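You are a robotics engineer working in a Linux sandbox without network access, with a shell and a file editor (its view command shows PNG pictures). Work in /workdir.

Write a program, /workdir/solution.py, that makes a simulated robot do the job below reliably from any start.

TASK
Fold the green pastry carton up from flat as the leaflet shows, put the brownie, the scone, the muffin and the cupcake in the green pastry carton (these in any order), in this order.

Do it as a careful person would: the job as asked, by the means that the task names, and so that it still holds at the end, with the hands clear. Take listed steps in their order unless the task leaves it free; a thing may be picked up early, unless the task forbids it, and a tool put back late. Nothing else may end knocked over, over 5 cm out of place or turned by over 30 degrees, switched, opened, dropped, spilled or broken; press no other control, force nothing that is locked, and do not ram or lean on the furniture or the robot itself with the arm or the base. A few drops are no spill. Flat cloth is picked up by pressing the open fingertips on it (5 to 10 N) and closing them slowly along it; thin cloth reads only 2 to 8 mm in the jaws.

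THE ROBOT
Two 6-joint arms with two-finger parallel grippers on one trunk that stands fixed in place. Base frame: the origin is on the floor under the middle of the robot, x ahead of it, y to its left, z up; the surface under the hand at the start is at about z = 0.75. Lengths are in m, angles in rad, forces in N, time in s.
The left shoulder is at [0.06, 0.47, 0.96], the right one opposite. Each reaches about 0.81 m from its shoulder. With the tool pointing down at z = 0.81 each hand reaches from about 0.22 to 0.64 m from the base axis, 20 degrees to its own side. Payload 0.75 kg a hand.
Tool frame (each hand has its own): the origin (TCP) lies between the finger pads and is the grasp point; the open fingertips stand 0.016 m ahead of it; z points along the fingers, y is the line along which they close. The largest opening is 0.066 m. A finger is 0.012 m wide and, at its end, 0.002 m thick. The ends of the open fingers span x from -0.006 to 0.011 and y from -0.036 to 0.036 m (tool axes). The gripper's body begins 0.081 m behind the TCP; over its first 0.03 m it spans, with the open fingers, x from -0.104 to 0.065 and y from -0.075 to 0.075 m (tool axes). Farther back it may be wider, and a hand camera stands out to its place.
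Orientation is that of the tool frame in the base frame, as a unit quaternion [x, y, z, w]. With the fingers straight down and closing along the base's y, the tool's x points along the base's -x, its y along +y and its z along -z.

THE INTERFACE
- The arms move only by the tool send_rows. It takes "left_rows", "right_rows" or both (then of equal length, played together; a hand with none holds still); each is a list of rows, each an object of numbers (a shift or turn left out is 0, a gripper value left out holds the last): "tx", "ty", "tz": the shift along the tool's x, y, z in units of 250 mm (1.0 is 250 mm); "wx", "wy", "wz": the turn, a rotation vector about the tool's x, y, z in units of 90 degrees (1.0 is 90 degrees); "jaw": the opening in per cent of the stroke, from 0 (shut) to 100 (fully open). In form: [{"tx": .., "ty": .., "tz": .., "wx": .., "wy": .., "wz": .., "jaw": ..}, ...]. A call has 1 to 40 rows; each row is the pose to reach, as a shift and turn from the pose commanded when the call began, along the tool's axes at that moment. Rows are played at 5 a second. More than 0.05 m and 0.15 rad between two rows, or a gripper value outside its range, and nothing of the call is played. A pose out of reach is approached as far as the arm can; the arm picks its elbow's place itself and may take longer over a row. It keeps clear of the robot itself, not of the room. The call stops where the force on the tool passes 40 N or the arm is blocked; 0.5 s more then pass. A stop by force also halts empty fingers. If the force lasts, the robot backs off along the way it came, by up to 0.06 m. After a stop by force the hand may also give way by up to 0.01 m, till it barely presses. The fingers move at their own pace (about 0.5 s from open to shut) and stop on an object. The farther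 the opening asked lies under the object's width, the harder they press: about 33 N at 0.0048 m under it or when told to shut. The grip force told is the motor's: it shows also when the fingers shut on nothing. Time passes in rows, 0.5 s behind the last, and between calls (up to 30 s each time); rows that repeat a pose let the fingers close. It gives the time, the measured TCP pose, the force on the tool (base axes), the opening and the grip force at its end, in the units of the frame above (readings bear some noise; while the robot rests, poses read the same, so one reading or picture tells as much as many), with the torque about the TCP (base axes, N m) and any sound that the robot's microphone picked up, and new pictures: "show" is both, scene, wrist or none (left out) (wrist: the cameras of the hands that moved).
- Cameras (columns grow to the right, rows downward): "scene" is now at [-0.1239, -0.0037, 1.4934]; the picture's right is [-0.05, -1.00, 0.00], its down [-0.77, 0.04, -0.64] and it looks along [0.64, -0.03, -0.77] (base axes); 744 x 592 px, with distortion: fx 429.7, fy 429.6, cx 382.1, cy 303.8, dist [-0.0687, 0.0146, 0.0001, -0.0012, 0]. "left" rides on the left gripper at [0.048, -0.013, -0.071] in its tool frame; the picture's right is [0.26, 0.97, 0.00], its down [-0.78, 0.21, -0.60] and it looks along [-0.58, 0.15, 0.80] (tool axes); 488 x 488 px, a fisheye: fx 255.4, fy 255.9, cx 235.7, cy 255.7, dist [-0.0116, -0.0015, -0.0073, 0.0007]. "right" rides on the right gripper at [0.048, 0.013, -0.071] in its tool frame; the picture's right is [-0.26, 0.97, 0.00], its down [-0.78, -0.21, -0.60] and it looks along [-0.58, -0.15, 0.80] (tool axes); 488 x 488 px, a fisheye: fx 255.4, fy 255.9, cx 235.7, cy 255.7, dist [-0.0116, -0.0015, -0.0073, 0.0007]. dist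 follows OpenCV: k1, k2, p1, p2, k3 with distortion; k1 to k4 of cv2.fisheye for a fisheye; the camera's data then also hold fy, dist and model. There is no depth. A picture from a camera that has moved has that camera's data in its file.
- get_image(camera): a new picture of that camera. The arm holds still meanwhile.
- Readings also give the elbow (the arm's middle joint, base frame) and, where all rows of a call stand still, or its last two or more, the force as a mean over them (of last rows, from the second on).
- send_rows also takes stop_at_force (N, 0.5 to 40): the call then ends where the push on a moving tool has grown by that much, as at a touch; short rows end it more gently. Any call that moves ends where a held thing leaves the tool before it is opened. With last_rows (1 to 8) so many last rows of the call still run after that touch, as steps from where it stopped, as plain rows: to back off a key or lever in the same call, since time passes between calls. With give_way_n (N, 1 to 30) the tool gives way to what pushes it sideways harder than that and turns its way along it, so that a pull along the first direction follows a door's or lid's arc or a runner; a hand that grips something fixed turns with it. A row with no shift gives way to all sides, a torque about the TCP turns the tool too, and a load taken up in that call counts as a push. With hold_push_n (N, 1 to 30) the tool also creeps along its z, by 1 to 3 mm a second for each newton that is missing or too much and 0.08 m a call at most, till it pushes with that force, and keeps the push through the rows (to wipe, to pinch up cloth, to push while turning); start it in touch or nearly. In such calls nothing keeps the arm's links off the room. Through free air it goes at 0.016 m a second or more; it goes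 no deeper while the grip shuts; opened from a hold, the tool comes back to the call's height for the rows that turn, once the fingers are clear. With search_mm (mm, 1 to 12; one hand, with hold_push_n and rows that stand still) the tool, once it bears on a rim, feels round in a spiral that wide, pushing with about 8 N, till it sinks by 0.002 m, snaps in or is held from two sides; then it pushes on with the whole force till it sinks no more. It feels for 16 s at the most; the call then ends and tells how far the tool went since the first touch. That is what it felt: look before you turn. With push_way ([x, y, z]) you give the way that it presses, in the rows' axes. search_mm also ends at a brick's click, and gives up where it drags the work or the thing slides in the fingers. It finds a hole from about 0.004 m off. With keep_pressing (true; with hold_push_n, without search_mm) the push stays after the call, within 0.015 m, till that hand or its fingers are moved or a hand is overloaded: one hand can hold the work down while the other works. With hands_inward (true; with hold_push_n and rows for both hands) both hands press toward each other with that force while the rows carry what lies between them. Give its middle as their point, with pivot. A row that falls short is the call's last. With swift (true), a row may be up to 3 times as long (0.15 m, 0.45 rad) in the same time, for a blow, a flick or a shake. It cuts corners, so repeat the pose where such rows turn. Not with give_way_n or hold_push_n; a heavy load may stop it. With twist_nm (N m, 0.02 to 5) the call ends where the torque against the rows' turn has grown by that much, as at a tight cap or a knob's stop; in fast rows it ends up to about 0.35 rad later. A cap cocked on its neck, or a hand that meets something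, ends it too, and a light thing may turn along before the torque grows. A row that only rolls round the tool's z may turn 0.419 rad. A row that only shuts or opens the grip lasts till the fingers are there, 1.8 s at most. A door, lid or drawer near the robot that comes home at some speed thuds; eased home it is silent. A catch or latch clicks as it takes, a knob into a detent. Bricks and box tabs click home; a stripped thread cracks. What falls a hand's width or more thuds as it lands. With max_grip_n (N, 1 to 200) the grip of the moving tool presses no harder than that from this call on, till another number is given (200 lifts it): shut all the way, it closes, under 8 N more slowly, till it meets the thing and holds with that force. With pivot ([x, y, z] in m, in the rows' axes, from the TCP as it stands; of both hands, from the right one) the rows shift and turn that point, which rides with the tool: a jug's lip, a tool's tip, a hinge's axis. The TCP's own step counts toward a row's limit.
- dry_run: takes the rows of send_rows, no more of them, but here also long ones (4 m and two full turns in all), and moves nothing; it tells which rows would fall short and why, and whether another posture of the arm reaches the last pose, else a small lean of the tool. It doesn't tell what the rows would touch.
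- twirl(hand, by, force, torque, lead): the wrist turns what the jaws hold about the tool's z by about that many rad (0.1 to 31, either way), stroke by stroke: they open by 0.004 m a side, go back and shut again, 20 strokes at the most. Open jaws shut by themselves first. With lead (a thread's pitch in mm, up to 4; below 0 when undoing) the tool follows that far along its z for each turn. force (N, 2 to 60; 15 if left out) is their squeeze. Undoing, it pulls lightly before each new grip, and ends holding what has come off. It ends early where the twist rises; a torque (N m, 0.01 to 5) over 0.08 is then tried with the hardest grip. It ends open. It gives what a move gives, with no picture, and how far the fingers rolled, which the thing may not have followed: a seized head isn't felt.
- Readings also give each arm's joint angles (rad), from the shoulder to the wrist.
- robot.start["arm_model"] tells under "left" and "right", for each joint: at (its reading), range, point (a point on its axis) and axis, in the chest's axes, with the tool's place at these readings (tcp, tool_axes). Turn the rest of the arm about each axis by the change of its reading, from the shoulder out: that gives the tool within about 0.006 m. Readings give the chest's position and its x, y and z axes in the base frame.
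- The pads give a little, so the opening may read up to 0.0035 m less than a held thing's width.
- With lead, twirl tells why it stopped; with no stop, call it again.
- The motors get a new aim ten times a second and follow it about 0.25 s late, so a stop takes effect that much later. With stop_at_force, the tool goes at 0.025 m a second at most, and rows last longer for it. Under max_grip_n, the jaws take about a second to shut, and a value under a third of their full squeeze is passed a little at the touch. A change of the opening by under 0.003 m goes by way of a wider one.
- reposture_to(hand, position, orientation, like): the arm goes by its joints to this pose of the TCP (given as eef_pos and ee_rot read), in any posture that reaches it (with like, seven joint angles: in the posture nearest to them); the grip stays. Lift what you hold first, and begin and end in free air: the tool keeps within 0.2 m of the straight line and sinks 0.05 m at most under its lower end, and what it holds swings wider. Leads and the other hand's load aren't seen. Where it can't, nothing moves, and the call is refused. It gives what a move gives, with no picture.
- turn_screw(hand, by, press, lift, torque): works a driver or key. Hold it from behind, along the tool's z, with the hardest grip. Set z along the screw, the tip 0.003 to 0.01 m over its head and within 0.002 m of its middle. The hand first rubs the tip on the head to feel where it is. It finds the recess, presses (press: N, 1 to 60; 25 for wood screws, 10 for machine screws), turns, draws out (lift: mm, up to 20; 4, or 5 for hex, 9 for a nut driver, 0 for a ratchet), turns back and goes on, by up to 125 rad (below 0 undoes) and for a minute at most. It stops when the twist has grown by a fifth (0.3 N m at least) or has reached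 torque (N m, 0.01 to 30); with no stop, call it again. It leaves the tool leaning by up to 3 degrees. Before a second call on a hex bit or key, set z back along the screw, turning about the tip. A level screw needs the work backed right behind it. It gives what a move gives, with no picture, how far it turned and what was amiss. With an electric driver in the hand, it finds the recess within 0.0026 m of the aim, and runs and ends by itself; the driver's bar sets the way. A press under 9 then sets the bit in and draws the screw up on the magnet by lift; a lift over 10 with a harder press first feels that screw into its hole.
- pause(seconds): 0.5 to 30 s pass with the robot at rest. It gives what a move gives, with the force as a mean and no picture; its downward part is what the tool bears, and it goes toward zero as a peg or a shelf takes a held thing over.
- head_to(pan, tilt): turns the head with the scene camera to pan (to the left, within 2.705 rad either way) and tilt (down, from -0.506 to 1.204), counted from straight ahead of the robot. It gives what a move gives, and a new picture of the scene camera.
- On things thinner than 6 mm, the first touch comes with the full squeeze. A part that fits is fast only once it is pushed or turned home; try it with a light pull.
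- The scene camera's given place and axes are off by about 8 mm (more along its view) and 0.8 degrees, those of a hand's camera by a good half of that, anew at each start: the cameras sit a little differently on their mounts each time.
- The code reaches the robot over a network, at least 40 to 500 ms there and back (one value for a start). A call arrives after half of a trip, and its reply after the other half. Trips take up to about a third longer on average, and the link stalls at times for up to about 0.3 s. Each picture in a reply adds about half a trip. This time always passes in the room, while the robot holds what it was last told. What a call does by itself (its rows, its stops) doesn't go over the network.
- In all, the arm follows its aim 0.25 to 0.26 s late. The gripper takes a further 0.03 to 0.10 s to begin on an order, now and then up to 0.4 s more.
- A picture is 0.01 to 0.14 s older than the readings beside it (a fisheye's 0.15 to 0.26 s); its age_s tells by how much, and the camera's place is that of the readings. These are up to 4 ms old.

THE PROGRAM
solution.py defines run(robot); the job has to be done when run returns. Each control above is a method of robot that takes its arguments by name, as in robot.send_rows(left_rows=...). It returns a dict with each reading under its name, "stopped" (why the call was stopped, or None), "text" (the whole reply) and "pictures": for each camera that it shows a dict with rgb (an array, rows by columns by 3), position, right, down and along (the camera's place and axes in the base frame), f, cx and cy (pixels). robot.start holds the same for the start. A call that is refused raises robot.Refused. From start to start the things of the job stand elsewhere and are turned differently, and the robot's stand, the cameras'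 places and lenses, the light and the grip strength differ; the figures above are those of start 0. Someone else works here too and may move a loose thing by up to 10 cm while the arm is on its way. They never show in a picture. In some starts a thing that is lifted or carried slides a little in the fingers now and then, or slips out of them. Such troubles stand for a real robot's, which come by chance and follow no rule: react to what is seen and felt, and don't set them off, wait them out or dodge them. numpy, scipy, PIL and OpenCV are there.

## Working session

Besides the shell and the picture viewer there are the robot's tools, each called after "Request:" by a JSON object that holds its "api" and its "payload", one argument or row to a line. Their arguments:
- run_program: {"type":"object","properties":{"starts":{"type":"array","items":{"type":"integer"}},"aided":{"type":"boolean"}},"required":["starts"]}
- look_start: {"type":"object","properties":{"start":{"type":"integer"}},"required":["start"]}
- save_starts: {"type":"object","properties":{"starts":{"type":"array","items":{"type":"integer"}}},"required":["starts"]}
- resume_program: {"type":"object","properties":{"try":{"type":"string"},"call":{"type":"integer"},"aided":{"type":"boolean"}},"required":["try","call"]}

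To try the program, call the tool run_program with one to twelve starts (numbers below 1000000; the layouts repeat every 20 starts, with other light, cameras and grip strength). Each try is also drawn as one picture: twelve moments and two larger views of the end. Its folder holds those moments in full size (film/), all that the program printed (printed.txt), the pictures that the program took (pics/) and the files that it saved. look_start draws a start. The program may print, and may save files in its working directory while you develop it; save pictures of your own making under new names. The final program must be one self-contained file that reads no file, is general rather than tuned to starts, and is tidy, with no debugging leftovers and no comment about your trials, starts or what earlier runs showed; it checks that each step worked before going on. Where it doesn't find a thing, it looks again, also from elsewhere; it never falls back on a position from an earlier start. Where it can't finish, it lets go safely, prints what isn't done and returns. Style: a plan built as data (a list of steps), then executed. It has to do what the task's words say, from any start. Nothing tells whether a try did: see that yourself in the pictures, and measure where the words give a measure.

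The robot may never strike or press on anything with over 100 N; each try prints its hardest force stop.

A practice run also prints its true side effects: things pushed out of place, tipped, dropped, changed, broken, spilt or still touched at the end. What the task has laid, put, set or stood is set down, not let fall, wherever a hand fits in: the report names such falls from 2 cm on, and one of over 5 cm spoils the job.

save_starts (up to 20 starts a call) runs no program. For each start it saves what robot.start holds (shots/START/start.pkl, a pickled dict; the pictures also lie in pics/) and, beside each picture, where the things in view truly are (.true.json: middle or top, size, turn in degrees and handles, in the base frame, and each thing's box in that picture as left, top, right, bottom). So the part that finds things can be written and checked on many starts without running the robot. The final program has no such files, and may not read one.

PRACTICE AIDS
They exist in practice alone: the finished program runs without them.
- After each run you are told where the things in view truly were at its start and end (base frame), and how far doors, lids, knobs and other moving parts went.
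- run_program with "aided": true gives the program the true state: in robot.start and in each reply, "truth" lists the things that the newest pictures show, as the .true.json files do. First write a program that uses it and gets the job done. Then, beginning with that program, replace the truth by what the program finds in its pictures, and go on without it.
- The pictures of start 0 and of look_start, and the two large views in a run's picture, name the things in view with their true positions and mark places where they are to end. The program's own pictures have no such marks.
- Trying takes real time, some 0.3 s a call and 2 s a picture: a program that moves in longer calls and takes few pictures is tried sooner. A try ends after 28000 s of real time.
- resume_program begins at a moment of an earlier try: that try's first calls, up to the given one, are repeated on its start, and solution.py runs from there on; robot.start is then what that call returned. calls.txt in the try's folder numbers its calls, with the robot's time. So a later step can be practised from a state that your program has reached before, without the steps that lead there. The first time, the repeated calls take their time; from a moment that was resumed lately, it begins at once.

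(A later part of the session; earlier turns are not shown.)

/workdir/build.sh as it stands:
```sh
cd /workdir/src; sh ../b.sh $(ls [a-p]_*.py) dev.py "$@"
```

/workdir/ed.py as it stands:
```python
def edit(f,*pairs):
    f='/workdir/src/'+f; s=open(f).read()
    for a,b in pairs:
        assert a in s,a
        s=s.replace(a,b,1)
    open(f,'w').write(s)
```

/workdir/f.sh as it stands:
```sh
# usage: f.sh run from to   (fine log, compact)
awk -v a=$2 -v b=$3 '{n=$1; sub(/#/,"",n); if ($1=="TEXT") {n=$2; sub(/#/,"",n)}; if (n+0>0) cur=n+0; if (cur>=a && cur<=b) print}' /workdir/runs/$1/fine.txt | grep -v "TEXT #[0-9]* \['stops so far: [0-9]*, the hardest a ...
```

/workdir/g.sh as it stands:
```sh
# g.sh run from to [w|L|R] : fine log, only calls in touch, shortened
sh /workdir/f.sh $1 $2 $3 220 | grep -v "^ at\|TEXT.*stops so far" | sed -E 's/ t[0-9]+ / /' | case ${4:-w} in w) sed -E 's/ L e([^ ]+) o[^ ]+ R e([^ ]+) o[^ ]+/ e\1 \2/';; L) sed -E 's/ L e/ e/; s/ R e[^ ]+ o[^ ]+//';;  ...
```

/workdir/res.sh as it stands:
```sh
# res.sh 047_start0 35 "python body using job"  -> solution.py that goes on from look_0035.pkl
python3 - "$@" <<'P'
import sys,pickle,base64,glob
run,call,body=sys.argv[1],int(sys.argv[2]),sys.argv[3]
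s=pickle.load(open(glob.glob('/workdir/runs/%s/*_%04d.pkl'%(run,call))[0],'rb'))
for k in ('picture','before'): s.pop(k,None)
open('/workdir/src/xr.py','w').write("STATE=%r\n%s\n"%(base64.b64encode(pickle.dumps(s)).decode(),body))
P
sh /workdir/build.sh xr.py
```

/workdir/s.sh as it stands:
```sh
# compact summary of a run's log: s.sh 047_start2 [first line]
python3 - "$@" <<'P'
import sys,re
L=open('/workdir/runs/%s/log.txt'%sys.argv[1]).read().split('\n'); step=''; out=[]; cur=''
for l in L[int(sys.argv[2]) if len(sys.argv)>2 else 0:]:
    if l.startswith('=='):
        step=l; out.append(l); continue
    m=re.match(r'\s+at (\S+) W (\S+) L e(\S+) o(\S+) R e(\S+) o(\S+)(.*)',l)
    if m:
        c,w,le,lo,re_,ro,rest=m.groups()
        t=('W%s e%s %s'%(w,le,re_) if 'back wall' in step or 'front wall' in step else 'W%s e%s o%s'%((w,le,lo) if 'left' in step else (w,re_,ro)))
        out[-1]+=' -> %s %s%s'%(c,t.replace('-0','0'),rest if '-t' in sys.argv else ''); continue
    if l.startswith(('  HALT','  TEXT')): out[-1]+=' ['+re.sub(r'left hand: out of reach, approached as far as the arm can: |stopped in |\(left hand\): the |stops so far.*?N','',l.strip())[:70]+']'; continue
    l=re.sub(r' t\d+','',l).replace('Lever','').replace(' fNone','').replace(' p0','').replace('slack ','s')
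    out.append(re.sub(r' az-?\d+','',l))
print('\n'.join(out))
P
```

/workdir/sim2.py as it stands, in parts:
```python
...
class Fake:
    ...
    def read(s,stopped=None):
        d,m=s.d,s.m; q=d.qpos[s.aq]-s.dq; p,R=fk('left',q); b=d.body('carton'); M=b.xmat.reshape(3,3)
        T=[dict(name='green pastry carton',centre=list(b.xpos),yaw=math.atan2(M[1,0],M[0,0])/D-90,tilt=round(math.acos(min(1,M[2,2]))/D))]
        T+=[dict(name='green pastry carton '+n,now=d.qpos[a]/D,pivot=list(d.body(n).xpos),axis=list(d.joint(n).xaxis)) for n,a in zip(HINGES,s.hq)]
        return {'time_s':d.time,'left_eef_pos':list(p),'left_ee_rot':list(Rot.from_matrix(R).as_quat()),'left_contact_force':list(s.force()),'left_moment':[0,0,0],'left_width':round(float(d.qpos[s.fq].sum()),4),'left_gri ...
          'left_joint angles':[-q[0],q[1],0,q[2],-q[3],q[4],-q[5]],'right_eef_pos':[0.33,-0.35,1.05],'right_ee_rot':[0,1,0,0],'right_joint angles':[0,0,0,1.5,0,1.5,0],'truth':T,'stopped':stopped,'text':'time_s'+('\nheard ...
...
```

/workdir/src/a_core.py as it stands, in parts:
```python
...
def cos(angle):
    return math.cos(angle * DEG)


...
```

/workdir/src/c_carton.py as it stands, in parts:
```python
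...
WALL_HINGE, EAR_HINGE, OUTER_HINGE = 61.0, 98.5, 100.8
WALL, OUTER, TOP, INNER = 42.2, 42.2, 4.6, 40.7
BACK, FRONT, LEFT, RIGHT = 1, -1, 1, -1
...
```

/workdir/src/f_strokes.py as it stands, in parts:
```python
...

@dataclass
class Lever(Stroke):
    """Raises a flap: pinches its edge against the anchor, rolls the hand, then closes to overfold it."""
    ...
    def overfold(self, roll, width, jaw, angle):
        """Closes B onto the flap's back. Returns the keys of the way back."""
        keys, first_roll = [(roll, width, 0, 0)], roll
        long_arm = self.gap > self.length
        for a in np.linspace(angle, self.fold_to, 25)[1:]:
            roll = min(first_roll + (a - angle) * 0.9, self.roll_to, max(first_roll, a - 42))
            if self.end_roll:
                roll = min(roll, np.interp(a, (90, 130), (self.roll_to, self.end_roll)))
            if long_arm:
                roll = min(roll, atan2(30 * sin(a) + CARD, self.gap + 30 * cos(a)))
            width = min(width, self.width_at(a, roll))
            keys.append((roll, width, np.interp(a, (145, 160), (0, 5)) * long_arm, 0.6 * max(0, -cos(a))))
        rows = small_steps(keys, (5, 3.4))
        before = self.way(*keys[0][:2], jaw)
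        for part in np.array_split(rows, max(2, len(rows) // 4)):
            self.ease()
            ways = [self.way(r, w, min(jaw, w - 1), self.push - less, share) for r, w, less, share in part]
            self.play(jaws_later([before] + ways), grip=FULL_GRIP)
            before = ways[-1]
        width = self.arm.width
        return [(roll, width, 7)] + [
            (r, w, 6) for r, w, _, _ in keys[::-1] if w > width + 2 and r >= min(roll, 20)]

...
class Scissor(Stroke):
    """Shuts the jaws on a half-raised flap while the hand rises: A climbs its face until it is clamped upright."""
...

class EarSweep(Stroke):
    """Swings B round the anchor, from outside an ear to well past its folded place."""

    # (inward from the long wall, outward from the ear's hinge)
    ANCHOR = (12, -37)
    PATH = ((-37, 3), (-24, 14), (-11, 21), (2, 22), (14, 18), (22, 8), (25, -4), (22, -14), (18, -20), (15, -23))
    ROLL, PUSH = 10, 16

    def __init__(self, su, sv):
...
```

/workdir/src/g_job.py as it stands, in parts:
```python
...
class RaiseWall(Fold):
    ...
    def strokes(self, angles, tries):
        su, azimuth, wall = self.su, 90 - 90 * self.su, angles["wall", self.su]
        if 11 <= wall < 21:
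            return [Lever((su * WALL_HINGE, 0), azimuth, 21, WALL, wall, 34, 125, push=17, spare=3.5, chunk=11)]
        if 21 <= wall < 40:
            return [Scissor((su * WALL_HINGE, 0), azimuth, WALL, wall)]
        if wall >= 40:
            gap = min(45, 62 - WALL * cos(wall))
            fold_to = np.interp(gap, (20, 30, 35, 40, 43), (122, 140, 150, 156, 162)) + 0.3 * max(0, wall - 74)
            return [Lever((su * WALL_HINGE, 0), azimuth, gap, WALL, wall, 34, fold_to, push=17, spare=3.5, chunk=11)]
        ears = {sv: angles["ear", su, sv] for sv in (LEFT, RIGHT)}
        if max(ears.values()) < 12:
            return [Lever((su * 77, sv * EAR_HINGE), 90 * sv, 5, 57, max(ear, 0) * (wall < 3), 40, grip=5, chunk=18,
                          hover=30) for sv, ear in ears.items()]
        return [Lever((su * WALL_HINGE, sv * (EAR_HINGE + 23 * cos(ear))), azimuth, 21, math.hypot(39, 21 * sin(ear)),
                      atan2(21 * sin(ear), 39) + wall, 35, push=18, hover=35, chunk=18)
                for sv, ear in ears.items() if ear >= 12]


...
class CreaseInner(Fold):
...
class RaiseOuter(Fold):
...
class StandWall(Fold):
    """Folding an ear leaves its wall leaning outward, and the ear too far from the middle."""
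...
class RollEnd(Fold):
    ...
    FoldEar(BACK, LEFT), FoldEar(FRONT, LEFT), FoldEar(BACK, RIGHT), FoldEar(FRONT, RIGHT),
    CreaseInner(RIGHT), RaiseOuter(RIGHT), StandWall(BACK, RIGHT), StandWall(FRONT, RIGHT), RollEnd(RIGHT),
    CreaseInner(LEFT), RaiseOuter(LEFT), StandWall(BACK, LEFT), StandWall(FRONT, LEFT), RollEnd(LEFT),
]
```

```bash
cd /workdir; sh s.sh 056_start0 | cut -c1-170; sh g.sh 056_start0 28 70 | head -60
```

```text
== raise the back wall #28 t76 real 0
 #28 (61,0 gap21 a12 r34 f125) s29 [HALT row 1 force on the tool passed i] -> 298,129,10 W24/0 e16/? 0/0
 #39 Scissor s31 -> 286,125,10 W25/1 e16/? 0/0
 #54 Scissor s43 -> 263,119,10 W49/1 e16/? 0/0
 #69 Drag(307,119,10 ) s20 -> 310,115,11 W48/1 e16/? 0/0
 #73 (61,0 gap34 a48 r34 f148) s29 -> 307,113,11 W74/1 e-1/? 0/1
 #82 (61,0 gap45 a74 r34 f162) s15 -> 300,111,12 W83/1 e-21/? -21/1
 #90 (61,0 gap45 a83 r34 f165) s9 -> 297,110,11 W87/1 e-26/? -26/0
end #99 real 229

 #28 Lever(61,0 az0 gap21 a12 r34 f125 p0) slack 29
 #29 n7 [39.5 1.3 82.9] [105.5 0.8 85] w66.0 g0 F-1,-1,2 W 12/0 e16/? -0/? c0,0,0
 #30 n4 [41.4 -0.4 49.4] [107.4 -0.1 51.9] w66.0 g0 F-0,-1,3 W 12/0 e16/? -0/? c0,0,0
 #31 n14 [40.4 1.4 1] [103.3 0.8 3.6] w62.9 g8 F-0,1,21 W 12/0 e16/? -0/? c0,0,0
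 #32 n3 [41.7 2 0.9] [100.4 2.6 14] w60.1 g2 F4,2,19 W 27/-0 e16/? -0/? c0,0,0
 #33 n3 [42.5 1.9 1.9] [95.9 5.2 23.8] w57.8 g6 F6,3,18 W 41/-0 e16/? -0/? c0,0,0
 #34 n3 [42.3 2 2.2] [89.2 6.5 30.6] w55.0 g5 F9,-1,26 W 54/0 e16/? -0/? c-1,-0,0
 TEXT #35 ['stopped in row 1 (left hand): the force on the tool passed its limit at 40 N (the readings are from after the stop); the commanded pose is
 #35 n14 [43 1.5 3.3] [93.8 6.8 34.5] w59.9 g0 F0,1,2 W 24/0 e16/? -0/? c-2,-0,0
 HALT stopped in row 1 (left hand): the force on the tool passed i
 #36 n4 [44.2 -3.3 13.4] [99.1 3.1 47.5] w64.9 g0 F-0,0,-6 W 24/0 e16/? -0/? c-2,-0,0
 #37 n2 [44.3 -4.3 31.7] [99.1 2.2 65.8] w64.9 g0 F0,-2,-6 W 24/0 e16/? -0/? c-2,-0,0
 #38 n3 [43.9 -1.4 97.8] [98.8 5.1 131.8] w64.9 g0 F0,0,-5 W 24/0 e16/? -0/? c-2,-0,0
 #39 n11 [38.9 16.3 119.1] [38.6 -48.6 120] w64.9 g0 F-5,5,0 W 24/0 e16/? -0/0 c-2,-0,0
 #39 Scissor slack 31
 #40 n7 [58.6 -2.5 90.8] [106.4 -2.7 91.1] w47.8 g0 F-6,6,0 W 24/0 e16/? -0/? c0,0,0
 #41 n4 [59.7 -0.9 48.4] [107.5 -0.7 48.4] w47.8 g0 F0,-2,3 W 24/0 e16/? -0/? c0,0,0
 #42 n9 [58.4 2.4 0.8] [106.4 2.4 0.6] w48.0 g1 F-1,-0,8 W 24/0 e16/? -0/? c0,0,0
 #43 n3 [65.1 2.6 2.7] [99.2 2.5 2.6] w34.1 g2 F-1,-1,-4 W 27/0 e16/? -0/? c1,-0,0
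 #44 n3 [69.5 0.9 7.1] [95.8 0.8 6.9] w26.3 g2 F2,-4,-5 W 30/0 e16/? -0/? c-1,-1,-0
 TEXT #45 ['stopped in row 3 (left hand): the held thing left the tool; the commanded pose is now the measured one']
 #45 n3 [73.6 -0.2 19.9] [89.2 -0.2 19.8] w15.6 g1 F1,-1,-1 W 37/1 e16/? -0/? c-4,-2,-0
 #46 n1 [74.4 1 16.7] [89.6 1 16.6] w15.2 g1 F1,-2,4 W 38/1 e16/? -0/? c-5,-1,-0
 TEXT #47 ['stopped in row 3 (left hand): the held thing left the tool; the commanded pose is now the measured one']
 #47 n3 [70.9 0.9 20.5] [85.6 1 20.5] w14.7 g0 F-1,-0,2 W 38/1 e16/? -0/? c-8,-1,-0
 #48 n1 [71.2 1.3 23.1] [82.5 1.3 23.2] w11.3 g0 F6,-5,-3 W 25/1 e16/? -0/? c-12,-1,-0
 #49 n3 [69.4 1.6 22.6] [73.6 1.6 22.6] w4.2 g0 F7,-6,-4 W 25/1 e16/? -0/? c-12,-1,-0
 #50 n3 [63.8 2 28.4] [63.8 2 28.4] w0.0 g26 F7,-7,-4 W 25/1 e16/? -0/? c-12,-1,-0
 #51 n3 [62.1 4.7 22.4] [62.1 4.7 22.4] w0.0 g26 F2,-1,3 W 25/1 e16/? -0/? c-12,-1,-0
 #52 n3 [62.7 3.8 22.3] [62.7 3.8 22.3] w0.0 g26 F-1,2,2 W 25/1 e16/? -0/? c-12,-1,-0
 #53 n8 [58.7 1.9 86.9] [94.3 2 87] w35.6 g0 F0,-0,-5 W 25/1 e16/? -0/? c-12,-1,-0
 #54 n9 [42.7 21.8 112.8] [42.8 -43.9 112.2] w65.7 g0 F5,-6,-3 W 25/1 e16/? -0/0 c-12,-1,-0
 #54 Scissor slack 43
 #55 n7 [61.5 -0.4 91.7] [109.1 -0.3 91.8] w47.6 g0 F-5,4,1 W 25/1 e16/? -0/? c0,0,0
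 #56 n4 [61.4 1.5 46.7] [109 1.9 46.8] w47.6 g0 F1,-0,3 W 25/1 e16/? -0/? c0,0,0
 #57 n9 [61.7 1.7 2.1] [109.4 1.9 2.3] w47.7 g0 F-0,2,9 W 25/1 e16/? -0/? c0,0,0
 #58 n3 [63.1 0.7 2.2] [98.2 0.6 2.1] w35.1 g0 F1,-3,-5 W 26/1 e16/? -0/? c-1,-0,-0
 #59 n3 [68.8 0.6 7.5] [93.8 0.5 7.4] w25.0 g2 F-1,0,-4 W 33/1 e16/? -0/? c-2,0,-0
 TEXT #60 ['stopped in row 3 (left hand): the held thing left the tool; the commanded pose is now the measured one']
 #60 n3 [72.9 -2.3 17.3] [88.2 -2.4 17.4] w15.3 g2 F1,-2,-0 W 42/1 e16/? -0/? c-3,-2,-1
 #61 n1 [72.9 0.4 16.7] [88.2 0.4 16.7] w15.3 g4 F2,-2,2 W 38/1 e16/? -0/? c-6,0,-0
 TEXT #62 ['stopped in row 3 (left hand): the held thing left the tool; the commanded pose is now the measured one']
 #62 n3 [69.1 -0.4 20.7] [82.5 -0.4 20.8] w13.4 g3 F2,-1,-0 W 42/1 e16/? -0/? c-10,-0,-0
 #63 n1 [69.8 0.4 20.2] [79.9 0.4 20.2] w10.1 g7 F7,-7,-3 W 50/1 e16/? -0/? c-9,0,-0
 #64 n3 [64.9 -1.9 26.1] [70.9 -1.9 26.1] w6.0 g13 F5,-4,1 W 64/1 e16/? -0/? c-9,-1,-1
 #65 n3 [59.6 -4.4 30.2] [60.4 -4.4 30.2] w0.8 g33 F4,-3,12 W 90/1 e16/? -0/? c-3,-4,-1
 #66 n3 [59.4 -4.1 29.7] [60.2 -4.1 29.7] w0.8 g33 F-0,2,11 W 90/1 e16/? -0/? c-3,-4,-1
 #67 n1 [59.1 -4.2 29.7] [59.9 -4.2 29.7] w0.8 g33 F-1,2,10 W 90/1 e16/? -0/? c-3,-4,-1
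 #68 n8 [53 0.1 87.8] [89.1 -0.1 87.6] w36.1 g0 F0,-1,-6 W 49/1 e16/? -0/? c-23,-2,0
 #69 n9 [36.1 21.7 111.5] [35.9 -44.3 110.6] w66.0 g0 F4,-4,-4 W 49/1 e16/? -0/0 c-23,-2,0
 #69 Drag(307,119,10 ) slack 20
 #70 n14 [10.4 -32.8 89.3] [11 27.3 88.9] w60.1 g0 F5,-8,-2 W 49/1 e16/? -0/0 c0,0,0
```

```bash
cd /workdir; python3 - <<'P'
from ed import edit
edit('g_job.py',
("""        if 11 <= wall < 21:
            return [Lever((su * WALL_HINGE, 0), azimuth, 21, WALL, wall, 34, 125, push=17, spare=3.5, chunk=11)]
        if 21 <= wall < 40:
            return [Scissor((su * WALL_HINGE, 0), azimuth, WALL, wall)]
        if wall >= 40:
            gap = min(45, 62 - WALL * cos(wall))
""","""        if 11 <= wall < 20:
            return [Lever((su * WALL_HINGE, 0), azimuth, 21, WALL, wall, 38, push=16, spare=3.5, chunk=12)]
        if wall >= 20:
            gap = min(45, 62 - WALL * cos(wall))
"""))
P
sh res.sh 056_start0 39 "def run(robot):
    RaiseWall.tries=2; go_on(robot,[RaiseWall(BACK)])"
```

```text
(no output)
```

Request:
{"api": "resume_program", "payload": {
  "try": "056_start0",
  "call": 39,
  "aided": true
}}

```text
start 0: the program ran to its end; ended at 141 s after 19 calls; force stops 2, the hardest at 40 N; side effects: none; picture: runs/057_start0/film.png
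truly, at the start (base frame, m): green pastry carton middle [0.287, 0.125, 0.751], turned -83.0 degrees; brownie middle [0.363, -0.296, 0.767], turned -105.0 degrees; green pastry carton inside top [0.291, 0.126, 0.752], turned -83.0 degrees; scone middle [0.276, -0.274, 0.77], turned -95.0 degrees; muffin middle [0.299, -0.187, 0.776], turned -90.0 degrees; cupcake middle [0.386, -0.209, 0.78], turned -100.0 degrees; sponge middle [0.53, -0.32, 0.766]; green pastry carton right outer wall middle [0.303, 0.004, 0.751], turned to 0.0 degrees (shut 90.0, open 0.0); green pastry carton right wall top middle [0.306, -0.019, 0.751], turned to 0.0 degrees (shut 90.0, open 0.0); green pastry carton right inner wall middle [0.308, -0.041, 0.751], turned to 0.0 degrees (shut 90.0, open 0.0); green pastry carton right front ear middle [0.223, -0.008, 0.751], turned to 0.0 degrees (shut 90.0, open 0.0); green pastry carton right back ear middle [0.383, 0.012, 0.751], turned to 0.0 degrees (shut 90.0, open 0.0); green pastry carton front wall middle [0.206, 0.115, 0.751], turned to 0.0 degrees (shut 90.0, open 0.0); green pastry carton back wall middle [0.369, 0.136, 0.751], turned to 0.0 degrees (shut 90.0, open 0.0); marker pen middle [0.53, -0.22, 0.759], turned -2.0 degrees; steel platter middle [0.331, -0.242, 0.755], turned -105.0 degrees
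truly, at the end (base frame, m): green pastry carton middle [0.275, 0.117, 0.751], turned -80.0 degrees; brownie middle [0.363, -0.296, 0.767], turned -105.0 degrees; green pastry carton inside top [0.279, 0.118, 0.752], turned -80.0 degrees; scone middle [0.276, -0.274, 0.77], turned -95.0 degrees; muffin middle [0.299, -0.187, 0.776], turned -90.0 degrees; cupcake middle [0.386, -0.209, 0.78], turned -100.0 degrees; green pastry carton back wall middle [0.345, 0.13, 0.77], turned to 63.5 degrees (shut 90.0, open 0.0); green pastry carton right back ear middle [0.367, 0.007, 0.768], turned to -0.5 degrees (shut 90.0, open 0.0); green pastry carton left back ear middle [0.319, 0.251, 0.77], turned to 7.5 degrees (shut 90.0, open 0.0); green pastry carton right outer wall middle [0.297, -0.003, 0.751], turned to 0.5 degrees (shut 90.0, open 0.0); green pastry carton front wall middle [0.195, 0.102, 0.751], turned to 0.3 degrees (shut 90.0, open 0.0); green pastry carton left outer wall middle [0.253, 0.237, 0.751], turned to 0.5 degrees (shut 90.0, open 0.0); green pastry carton right wall top middle [0.302, -0.026, 0.751], turned to 0.2 degrees (shut 90.0, open 0.0); green pastry carton left wall top middle [0.249, 0.26, 0.751], turned to -0.3 degrees (shut 90.0, open 0.0); green pastry carton right inner wall middle [0.306, -0.049, 0.752], turned to -0.1 degrees (shut 90.0, open 0.0); green pastry carton right front ear middle [0.219, -0.02, 0.752], turned to 1.0 degrees (shut 90.0, open 0.0)
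truly, parts that move: green pastry carton right outer wall turns from 90 (shut) to 0 (open) degrees: 0 at the start, 0 to 1 on the way, 0.5 at the end; green pastry carton right wall top turns from 90 (shut) to 0 (open) degrees: 0 at the start, -0.1 to 0.2 on the way, 0.2 at the end; green pastry carton right inner wall turns from 90 (shut) to 0 (open) degrees: 0 at the start, -0.1 to 0 on the way, -0.1 at the end; green pastry carton right front ear turns from 90 (shut) to 0 (open) degrees: 0 at the start, 0 to 1.2 on the way, 1 at the end; green pastry carton right back ear turns from 90 (shut) to 0 (open) degrees: 0 at the start, -0.5 to 0 on the way, -0.5 at the end; green pastry carton front wall turns from 90 (shut) to 0 (open) degrees: 0 at the start, 0 to 0.3 on the way, 0.3 at the end; green pastry carton back wall turns from 90 (shut) to 0 (open) degrees: 0 at the start, 0 to 123.1 on the way, 63.5 at the end; green pastry carton left back ear turns from 90 (shut) to 0 (open) degrees: 16.3 at the start, 0.7 to 16.3 on the way, 7.5 at the end
```

```bash
cd /workdir; sh s.sh 057_start0 | cut -c1-170; sh g.sh 057_start0 39 70 | head -60
```

```text
== raise the back wall #39 t98 real 0
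 #39 (61,0 gap23 a24 r34 f128) s27 [HALT row 2 force on the tool passed i] -> 295,127,10 W34/0 e16/? 0/0
 #50 (61,0 gap27 a34 r34 f134) s21 -> 286,124,11 W64/0 e8/? 0/1
FAILED Unfinished('the flap does not stay up')
end #58 real 71

 #39 Lever(61,0 az0 gap23 a24 r34 f128 p0) slack 27
 #40 n7 [37.6 0 87.9] [102.5 -0.1 90.3] w64.9 g0 F-2,0,3 W 24/0 e16/? -0/? c0,0,0
 #41 n4 [39.8 -1 49.8] [104.7 -1.1 52.3] w64.9 g0 F-0,-2,3 W 24/0 e16/? -0/? c0,0,0
 #42 n14 [39.5 2.2 1.2] [100.8 1.9 3.9] w61.4 g7 F-3,6,18 W 24/0 e16/? -0/? c1,-0,-0
 #43 n3 [39.9 2.2 1.6] [97.1 2.8 14.1] w58.5 g4 F5,-1,16 W 40/0 e16/? -0/? c1,-0,-0
 #44 n3 [40.4 3.3 1.4] [90.5 6.6 21.9] w54.2 g3 F8,-0,15 W 58/0 e16/? -0/? c0,-0,-0
 #45 n3 [42.8 2.5 2.5] [82.8 7 27] w47.2 g8 F9,-1,25 W 70/0 e16/? -0/? c-2,-0,0
 TEXT #46 ['stopped in row 2 (left hand): the force on the tool passed its limit at 40 N (the readings are from after the stop); the commanded pose is
 #46 n14 [41.4 1.7 2.6] [86.5 6.8 30.6] w53.3 g0 F0,-1,1 W 34/0 e16/? -0/? c-2,-0,0
 HALT stopped in row 2 (left hand): the force on the tool passed i
 #47 n4 [45.3 -0.5 9.3] [100.3 6.4 43.7] w65.3 g0 F1,-2,-6 W 34/0 e16/? -0/? c-3,-1,0
 #48 n2 [45.4 -0.9 25.1] [100.4 6.4 59.6] w65.3 g0 F1,-2,-6 W 34/0 e16/? -0/? c-3,-1,0
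 #49 n3 [44.2 2.1 91.1] [99.2 9.3 125.5] w65.3 g0 F0,0,-5 W 34/0 e16/? -0/? c-3,-1,0
 #50 n11 [41.7 18.6 115.1] [42.3 -46.7 115.2] w65.3 g0 F-2,1,2 W 34/0 e16/? -0/0 c-3,-1,0
 #50 Lever(61,0 az0 gap27 a34 r34 f134 p0) slack 21
 #51 n7 [35.5 1.8 86.7] [100.7 1.7 88.8] w65.3 g0 F-1,1,2 W 34/0 e16/? -0/? c0,0,0
 #52 n4 [36.3 0.2 48.9] [101.5 0.4 51.1] w65.3 g0 F1,-2,3 W 34/0 e16/? -0/? c0,0,0
 #53 n14 [35.5 1.6 1.5] [96.6 0.8 4.7] w61.2 g8 F1,-0,18 W 35/0 e16/? -0/? c-0,-0,0
 #54 n3 [35.7 2.2 1.3] [84.5 3.2 12] w49.9 g2 F3,-0,14 W 65/0 e16/? -0/? c-0,-0,0
 #55 n7 [35.5 2.3 2.6] [66.7 5.5 21.8] w36.7 g0 F9,-3,21 W 100/0 e16/? -0/? c-1,-0,0
 #56 n6 [35.4 3.4 2.3] [51.1 5 11.9] w18.5 g0 F9,-2,24 W 123/0 e1/? -0/1 c-6,-0,1
 #57 n17 [32.2 0.2 80.6] [86.4 0.3 95.2] w56.2 g0 F-0,-1,-5 W 64/0 e8/? -0/? c-9,-2,1
 #58 n10 [38.2 20.4 112.4] [38.4 -45.6 112.5] w66.0 g0 F-5,6,-0 W 64/0 e8/? -0/1 c-9,-2,1
FAILED Unfinished('the flap does not stay up')
end #58 real 71
```

```bash
cd /workdir; python3 - <<'P'
from ed import edit
import re
edit('g_job.py',
("""        if 11 <= wall < 20:
            return [Lever((su * WALL_HINGE, 0), azimuth, 21, WALL, wall, 38, push=16, spare=3.5, chunk=12)]
        if wall >= 20:
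            gap = min(45, 62 - WALL * cos(wall))
""","""        gap = min(45, 62 - WALL * cos(wall))
        if 11 <= wall < 31:
            return [Lever((su * WALL_HINGE, 0), azimuth, gap, WALL, wall, 37, push=16, spare=3.5, chunk=12)]
        if wall >= 31:
"""))
s=open('src/f_strokes.py').read()
a=s.index('@dataclass\nclass Scissor'); b=s.index('class EarSweep')
open('src/f_strokes.py','w').write(s[:a]+s[b:])
P
sh res.sh 055_start0 373 "def run(robot):
    RollOver.PART=4; go_on(robot,PLAN[12:])"
```

```text
(no output)
```

Request:
{"api": "resume_program", "payload": {
  "try": "055_start0",
  "call": 373,
  "aided": true
}}

```text
start 0: the program ran to its end; ended at 989 s after 20 calls; force stops 0; side effects: pastry carton left side is still touched; pastry carton left inner is still touched; pastry carton left front ear is still touched; pastry carton left back ear is still touched; picture: runs/058_start0/film.png
truly, at the start (base frame, m): green pastry carton middle [0.287, 0.125, 0.751], turned -83.0 degrees; brownie middle [0.363, -0.296, 0.767], turned -105.0 degrees; green pastry carton inside top [0.291, 0.126, 0.752], turned -83.0 degrees; scone middle [0.276, -0.274, 0.77], turned -95.0 degrees; muffin middle [0.299, -0.187, 0.776], turned -90.0 degrees; cupcake middle [0.386, -0.209, 0.78], turned -100.0 degrees; sponge middle [0.53, -0.32, 0.766]; green pastry carton right outer wall middle [0.303, 0.004, 0.751], turned to 0.0 degrees (shut 90.0, open 0.0); green pastry carton right wall top middle [0.306, -0.019, 0.751], turned to 0.0 degrees (shut 90.0, open 0.0); green pastry carton right inner wall middle [0.308, -0.041, 0.751], turned to 0.0 degrees (shut 90.0, open 0.0); green pastry carton right front ear middle [0.223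, -0.008, 0.751], turned to 0.0 degrees (shut 90.0, open 0.0); green pastry carton right back ear middle [0.383, 0.012, 0.751], turned to 0.0 degrees (shut 90.0, open 0.0); green pastry carton front wall middle [0.206, 0.115, 0.751], turned to 0.0 degrees (shut 90.0, open 0.0); green pastry carton back wall middle [0.369, 0.136, 0.751], turned to 0.0 degrees (shut 90.0, open 0.0); marker pen middle [0.53, -0.22, 0.759], turned -2.0 degrees; steel platter middle [0.331, -0.242, 0.755], turned -105.0 degrees
truly, at the end (base frame, m): green pastry carton middle [0.335, 0.151, 0.751], turned -86.0 degrees; brownie middle [0.363, -0.296, 0.767], turned -105.0 degrees; green pastry carton inside top [0.339, 0.152, 0.752], turned -86.0 degrees; scone middle [0.276, -0.274, 0.77], turned -95.0 degrees; muffin middle [0.299, -0.187, 0.776], turned -90.0 degrees; cupcake middle [0.386, -0.209, 0.78], turned -100.0 degrees; green pastry carton left inner wall middle [0.325, 0.309, 0.769], turned to 53.8 degrees (shut 90.0, open 0.0); green pastry carton left wall top middle [0.326, 0.296, 0.751], turned to 4.9 degrees (shut 90.0, open 0.0); green pastry carton left outer wall middle [0.327, 0.273, 0.751], turned to -0.2 degrees (shut 90.0, open 0.0); green pastry carton left front ear middle [0.294, 0.25, 0.77], turned to 83.9 degrees (shut 90.0, open 0.0); green pastry carton left back ear middle [0.363, 0.252, 0.77], turned to 89.6 degrees (shut 90.0, open 0.0); green pastry carton back wall middle [0.395, 0.155, 0.772], turned to 91.7 degrees (shut 90.0, open 0.0); green pastry carton front wall middle [0.274, 0.148, 0.772], turned to 91.6 degrees (shut 90.0, open 0.0); open cake box middle [0.528, 0.205, 0.784], turned -94.0 degrees; green pastry carton right inner wall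 middle [0.341, 0.056, 0.772], turned to 88.8 degrees (shut 90.0, open 0.0); green pastry carton right wall top middle [0.341, 0.053, 0.793], turned to 90.2 degrees (shut 90.0, open 0.0)
truly, parts that move: green pastry carton right outer wall turns from 90 (shut) to 0 (open) degrees: 0 at the start, 0 to 89.4 on the way, 89.3 at the end; green pastry carton right wall top turns from 90 (shut) to 0 (open) degrees: 0 at the start, 0 to 90.3 on the way, 90.2 at the end; green pastry carton right inner wall turns from 90 (shut) to 0 (open) degrees: 0 at the start, 0 to 101.7 on the way, 88.8 at the end; green pastry carton right front ear turns from 90 (shut) to 0 (open) degrees: 0 at the start, 0 to 89.5 on the way, 89.5 at the end; green pastry carton right back ear turns from 90 (shut) to 0 (open) degrees: 0 at the start, 0 to 89.5 on the way, 89.5 at the end; green pastry carton front wall turns from 90 (shut) to 0 (open) degrees: 0 at the start, 0 to 91.8 on the way, 91.6 at the end; green pastry carton back wall turns from 90 (shut) to 0 (open) degrees: 0 at the start, 0 to 91.8 on the way, 91.7 at the end; green pastry carton left front ear turns from 90 (shut) to 0 (open) degrees: 75.2 at the start, 75.2 to 100.8 on the way, 83.9 at the end
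```

```bash
cd /workdir; sh s.sh 058_start0 | cut -c1-170
```

```text
== crease the left inner wall #373 t941 real 0 -> 333,221,-0 W87/89 e74/75 o0/0/0
 #374 Carry(333,177,0 -1) s17 -> 333,178,-0 W87/90 e74/75 o0/0/0
 #379 (0,148 gap21 a1 r36) s30 -> 343,165,4 W92/92 e96/95 o0/1/22
 #386 (0,148 gap21 a23 r26 f80) s41
Traceback (most recent call last):
  File "solution.py", line 1487, in dev_run
    try: step.carry_out(job)
         ~~~~~~~~~~~~~~^^^^^
  File "solution.py", line 1268, in carry_out
    self.perform(job, stroke)
    ~~~~~~~~~~~~^^^^^^^^^^^^^
  File "solution.py", line 1272, in perform
    job.perform(stroke)
    ~~~~~~~~~~~^^^^^^^^
  File "solution.py", line 1463, in perform
    return _perform(job, stroke)
  File "solution.py", line 1200, in perform
    return stroke.perform(self.arm, self.carton)
           ~~~~~~~~~~~~~~^^^^^^^^^^^^^^^^^^^^^^^
  File "solution.py", line 733, in perform
    self.run()
    ~~~~~~~~^^
  File "solution.py", line 828, in run
    keys, angle = self.overfold(roll, self.arm.width, jaw, angle), self.fold_to
                  ~~~~~~~~~~~~~^^^^^^^^^^^^^^^^^^^^^^^^^^^^^^^^^^
  File "solution.py", line 891, in overfold
    before = ways[-1]
             ~~~~^^^^
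IndexError: list index out of range

end #393 real 65
```

```bash
cd /workdir; python3 - <<'P'
from ed import edit
edit('f_strokes.py',("np.array_split(rows, max(2, len(rows) // 4))","np.array_split(rows, max(1 + (len(rows) > 2), len(rows) // 4))"))
edit('g_job.py',("""    CreaseInner(RIGHT), RaiseOuter(RIGHT), StandWall(BACK, RIGHT), StandWall(FRONT, RIGHT), RollEnd(RIGHT),
    CreaseInner(LEFT), RaiseOuter(LEFT), StandWall(BACK, LEFT), StandWall(FRONT, LEFT), RollEnd(LEFT),
""","""    CreaseInner(RIGHT), RaiseOuter(RIGHT), CreaseInner(LEFT), RaiseOuter(LEFT),
    StandWall(BACK, LEFT), StandWall(FRONT, LEFT), RollEnd(LEFT), RollEnd(RIGHT),
"""))
P
sh res.sh 053_start0 332 "def run(robot):
    RollOver.PART=4; go_on(robot,PLAN[8:])"
```

```text
(no output)
```

Request:
{"api": "resume_program", "payload": {
  "try": "053_start0",
  "call": 332,
  "aided": true
}}

```text
start 0: the program ran to its end; ended at 1145 s after 129 calls; force stops 0; side effects: none; picture: runs/059_start0/film.png
truly, at the start (base frame, m): green pastry carton middle [0.287, 0.125, 0.751], turned -83.0 degrees; brownie middle [0.363, -0.296, 0.767], turned -105.0 degrees; green pastry carton inside top [0.291, 0.126, 0.752], turned -83.0 degrees; scone middle [0.276, -0.274, 0.77], turned -95.0 degrees; muffin middle [0.299, -0.187, 0.776], turned -90.0 degrees; cupcake middle [0.386, -0.209, 0.78], turned -100.0 degrees; sponge middle [0.53, -0.32, 0.766]; green pastry carton right outer wall middle [0.303, 0.004, 0.751], turned to 0.0 degrees (shut 90.0, open 0.0); green pastry carton right wall top middle [0.306, -0.019, 0.751], turned to 0.0 degrees (shut 90.0, open 0.0); green pastry carton right inner wall middle [0.308, -0.041, 0.751], turned to 0.0 degrees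 (shut 90.0, open 0.0); green pastry carton right front ear middle [0.223, -0.008, 0.751], turned to 0.0 degrees (shut 90.0, open 0.0); green pastry carton right back ear middle [0.383, 0.012, 0.751], turned to 0.0 degrees (shut 90.0, open 0.0); green pastry carton front wall middle [0.206, 0.115, 0.751], turned to 0.0 degrees (shut 90.0, open 0.0); green pastry carton back wall middle [0.369, 0.136, 0.751], turned to 0.0 degrees (shut 90.0, open 0.0); marker pen middle [0.53, -0.22, 0.759], turned -2.0 degrees; steel platter middle [0.331, -0.242, 0.755], turned -105.0 degrees
truly, at the end (base frame, m): green pastry carton middle [0.313, 0.11, 0.751], turned -92.0 degrees; brownie middle [0.363, -0.296, 0.767], turned -105.0 degrees; green pastry carton inside top [0.317, 0.109, 0.752], turned -92.0 degrees; scone middle [0.276, -0.274, 0.77], turned -95.0 degrees; muffin middle [0.299, -0.187, 0.776], turned -90.0 degrees; cupcake middle [0.386, -0.209, 0.78], turned -100.0 degrees; green pastry carton right wall top middle [0.31, 0.011, 0.793], turned to 88.0 degrees (shut 90.0, open 0.0); green pastry carton right outer wall middle [0.31, 0.009, 0.772], turned to 89.3 degrees (shut 90.0, open 0.0); green pastry carton front wall middle [0.251, 0.111, 0.772], turned to 89.0 degrees (shut 90.0, open 0.0); green pastry carton back wall middle [0.374, 0.108, 0.772], turned to 88.9 degrees (shut 90.0, open 0.0); green pastry carton left wall top middle [0.316, 0.208, 0.793], turned to 88.9 degrees (shut 90.0, open 0.0); green pastry carton left inner wall middle [0.315, 0.205, 0.773], turned to 90.1 degrees (shut 90.0, open 0.0); green pastry carton left front ear middle [0.281, 0.209, 0.771], turned to 89.5 degrees (shut 90.0, open 0.0); green pastry carton left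 outer wall middle [0.316, 0.211, 0.772], turned to 89.3 degrees (shut 90.0, open 0.0); green pastry carton left back ear middle [0.351, 0.207, 0.771], turned to 89.5 degrees (shut 90.0, open 0.0); order card middle [0.518, 0.042, 0.75], turned -81.0 degrees
truly, parts that move: green pastry carton right outer wall turns from 90 (shut) to 0 (open) degrees: 0 at the start, -0.1 to 122.9 on the way, 89.3 at the end; green pastry carton right wall top turns from 90 (shut) to 0 (open) degrees: 0 at the start, 0 to 101.4 on the way, 88 at the end; green pastry carton right inner wall turns from 90 (shut) to 0 (open) degrees: 0 at the start, 0 to 92.7 on the way, 91.3 at the end; green pastry carton right front ear turns from 90 (shut) to 0 (open) degrees: 0 at the start, 0 to 160.6 on the way, 89.5 at the end; green pastry carton right back ear turns from 90 (shut) to 0 (open) degrees: 0 at the start, 0 to 160.7 on the way, 89.5 at the end; green pastry carton front wall turns from 90 (shut) to 0 (open) degrees: 0 at the start, 0 to 91.8 on the way, 89 at the end; green pastry carton back wall turns from 90 (shut) to 0 (open) degrees: 0 at the start, 0 to 91.7 on the way, 88.9 at the end; green pastry carton left front ear turns from 90 (shut) to 0 (open) degrees: 75.8 at the start, 75.3 to 149.1 on the way, 89.5 at the end
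```

```bash
cd /workdir; sh s.sh 059_start0 | cut -c1-170
```

```text
== raise the right end wall #332 t851 real 0
 #332 (0,-101 gap32 a50 r42 f118 p14) s20 -> 358,235,-5 W69/68 e86/88 o64/41/32
== crease the left inner wall #340 t872 real 33 -> 358,235,-6 W69/68 e74/75 o0/0/0
 #341 Carry(358,175,0 -1) s34 -> 360,173,-1 W70/86 e74/75 o0/0/0
 #346 (0,148 gap21 a0 r36) s35 [HALT row 3 held thing left the tool;] -> 380,154,5 W76/86 e76/78 o0/1/9
 #356 (0,148 gap21 a10 r36) s53 -> 394,140,10 W86/86 e76/78 o0/1/24
 #364 (0,148 gap21 a25 r26 f80) s59 [HALT row 3 held thing left the tool;] -> 396,134,10 W87/86 e77/78 o0/1/34
 #373 (0,148 gap27 a35 r18) s57 -> 396,131,10 W87/86 e77/78 o0/59/32
== raise the left end wall #381 t971 real 190
 #381 (0,101 gap10 a-0 r46 p-14) s57 -> 396,132,11 W85/85 e76/78 o24/60/34
 #389 (0,101 gap20 a24 r42 f118 p-14) s56 -> 392,122,8 W80/78 e81/79 o54/50/31
 #398 (0,101 gap32 a54 r42 f118 p-14) s55 -> 392,120,8 W69/68 e82/82 o63/45/31
== stand the back wall upright #406 t1040 real 289
 #406 Carry(320,120,0 -1) s69 -> 323,117,-0 W69/86 e82/86 86/88
 #411 (61,0 gap22 a69 r6 f91) s30 -> 322,116,-0 W87/86 e86/86 86/87
== stand the front wall upright #418 t1068 real 324
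== roll the left end over and lock it #418 t1068 real 324
 #418 RollOver s79 -> 322,113,-1 W86/86 e90/90 o89/86/94
 #438 Press s68 [TEXT #441 ['heard: click, click']] -> 322,114,-1 W86/86 e90/90 o89/89/90
== roll the right end over and lock it #443 t1111 real 394 -> 322,114,-1 W86/86 e86/87 o59/42/32
 #444 RollOver s42 [TEXT #459 ['heard: click, click']] -> 324,117,-1 W89/89 e90/90 o89/88/91
end #461 real 456
```

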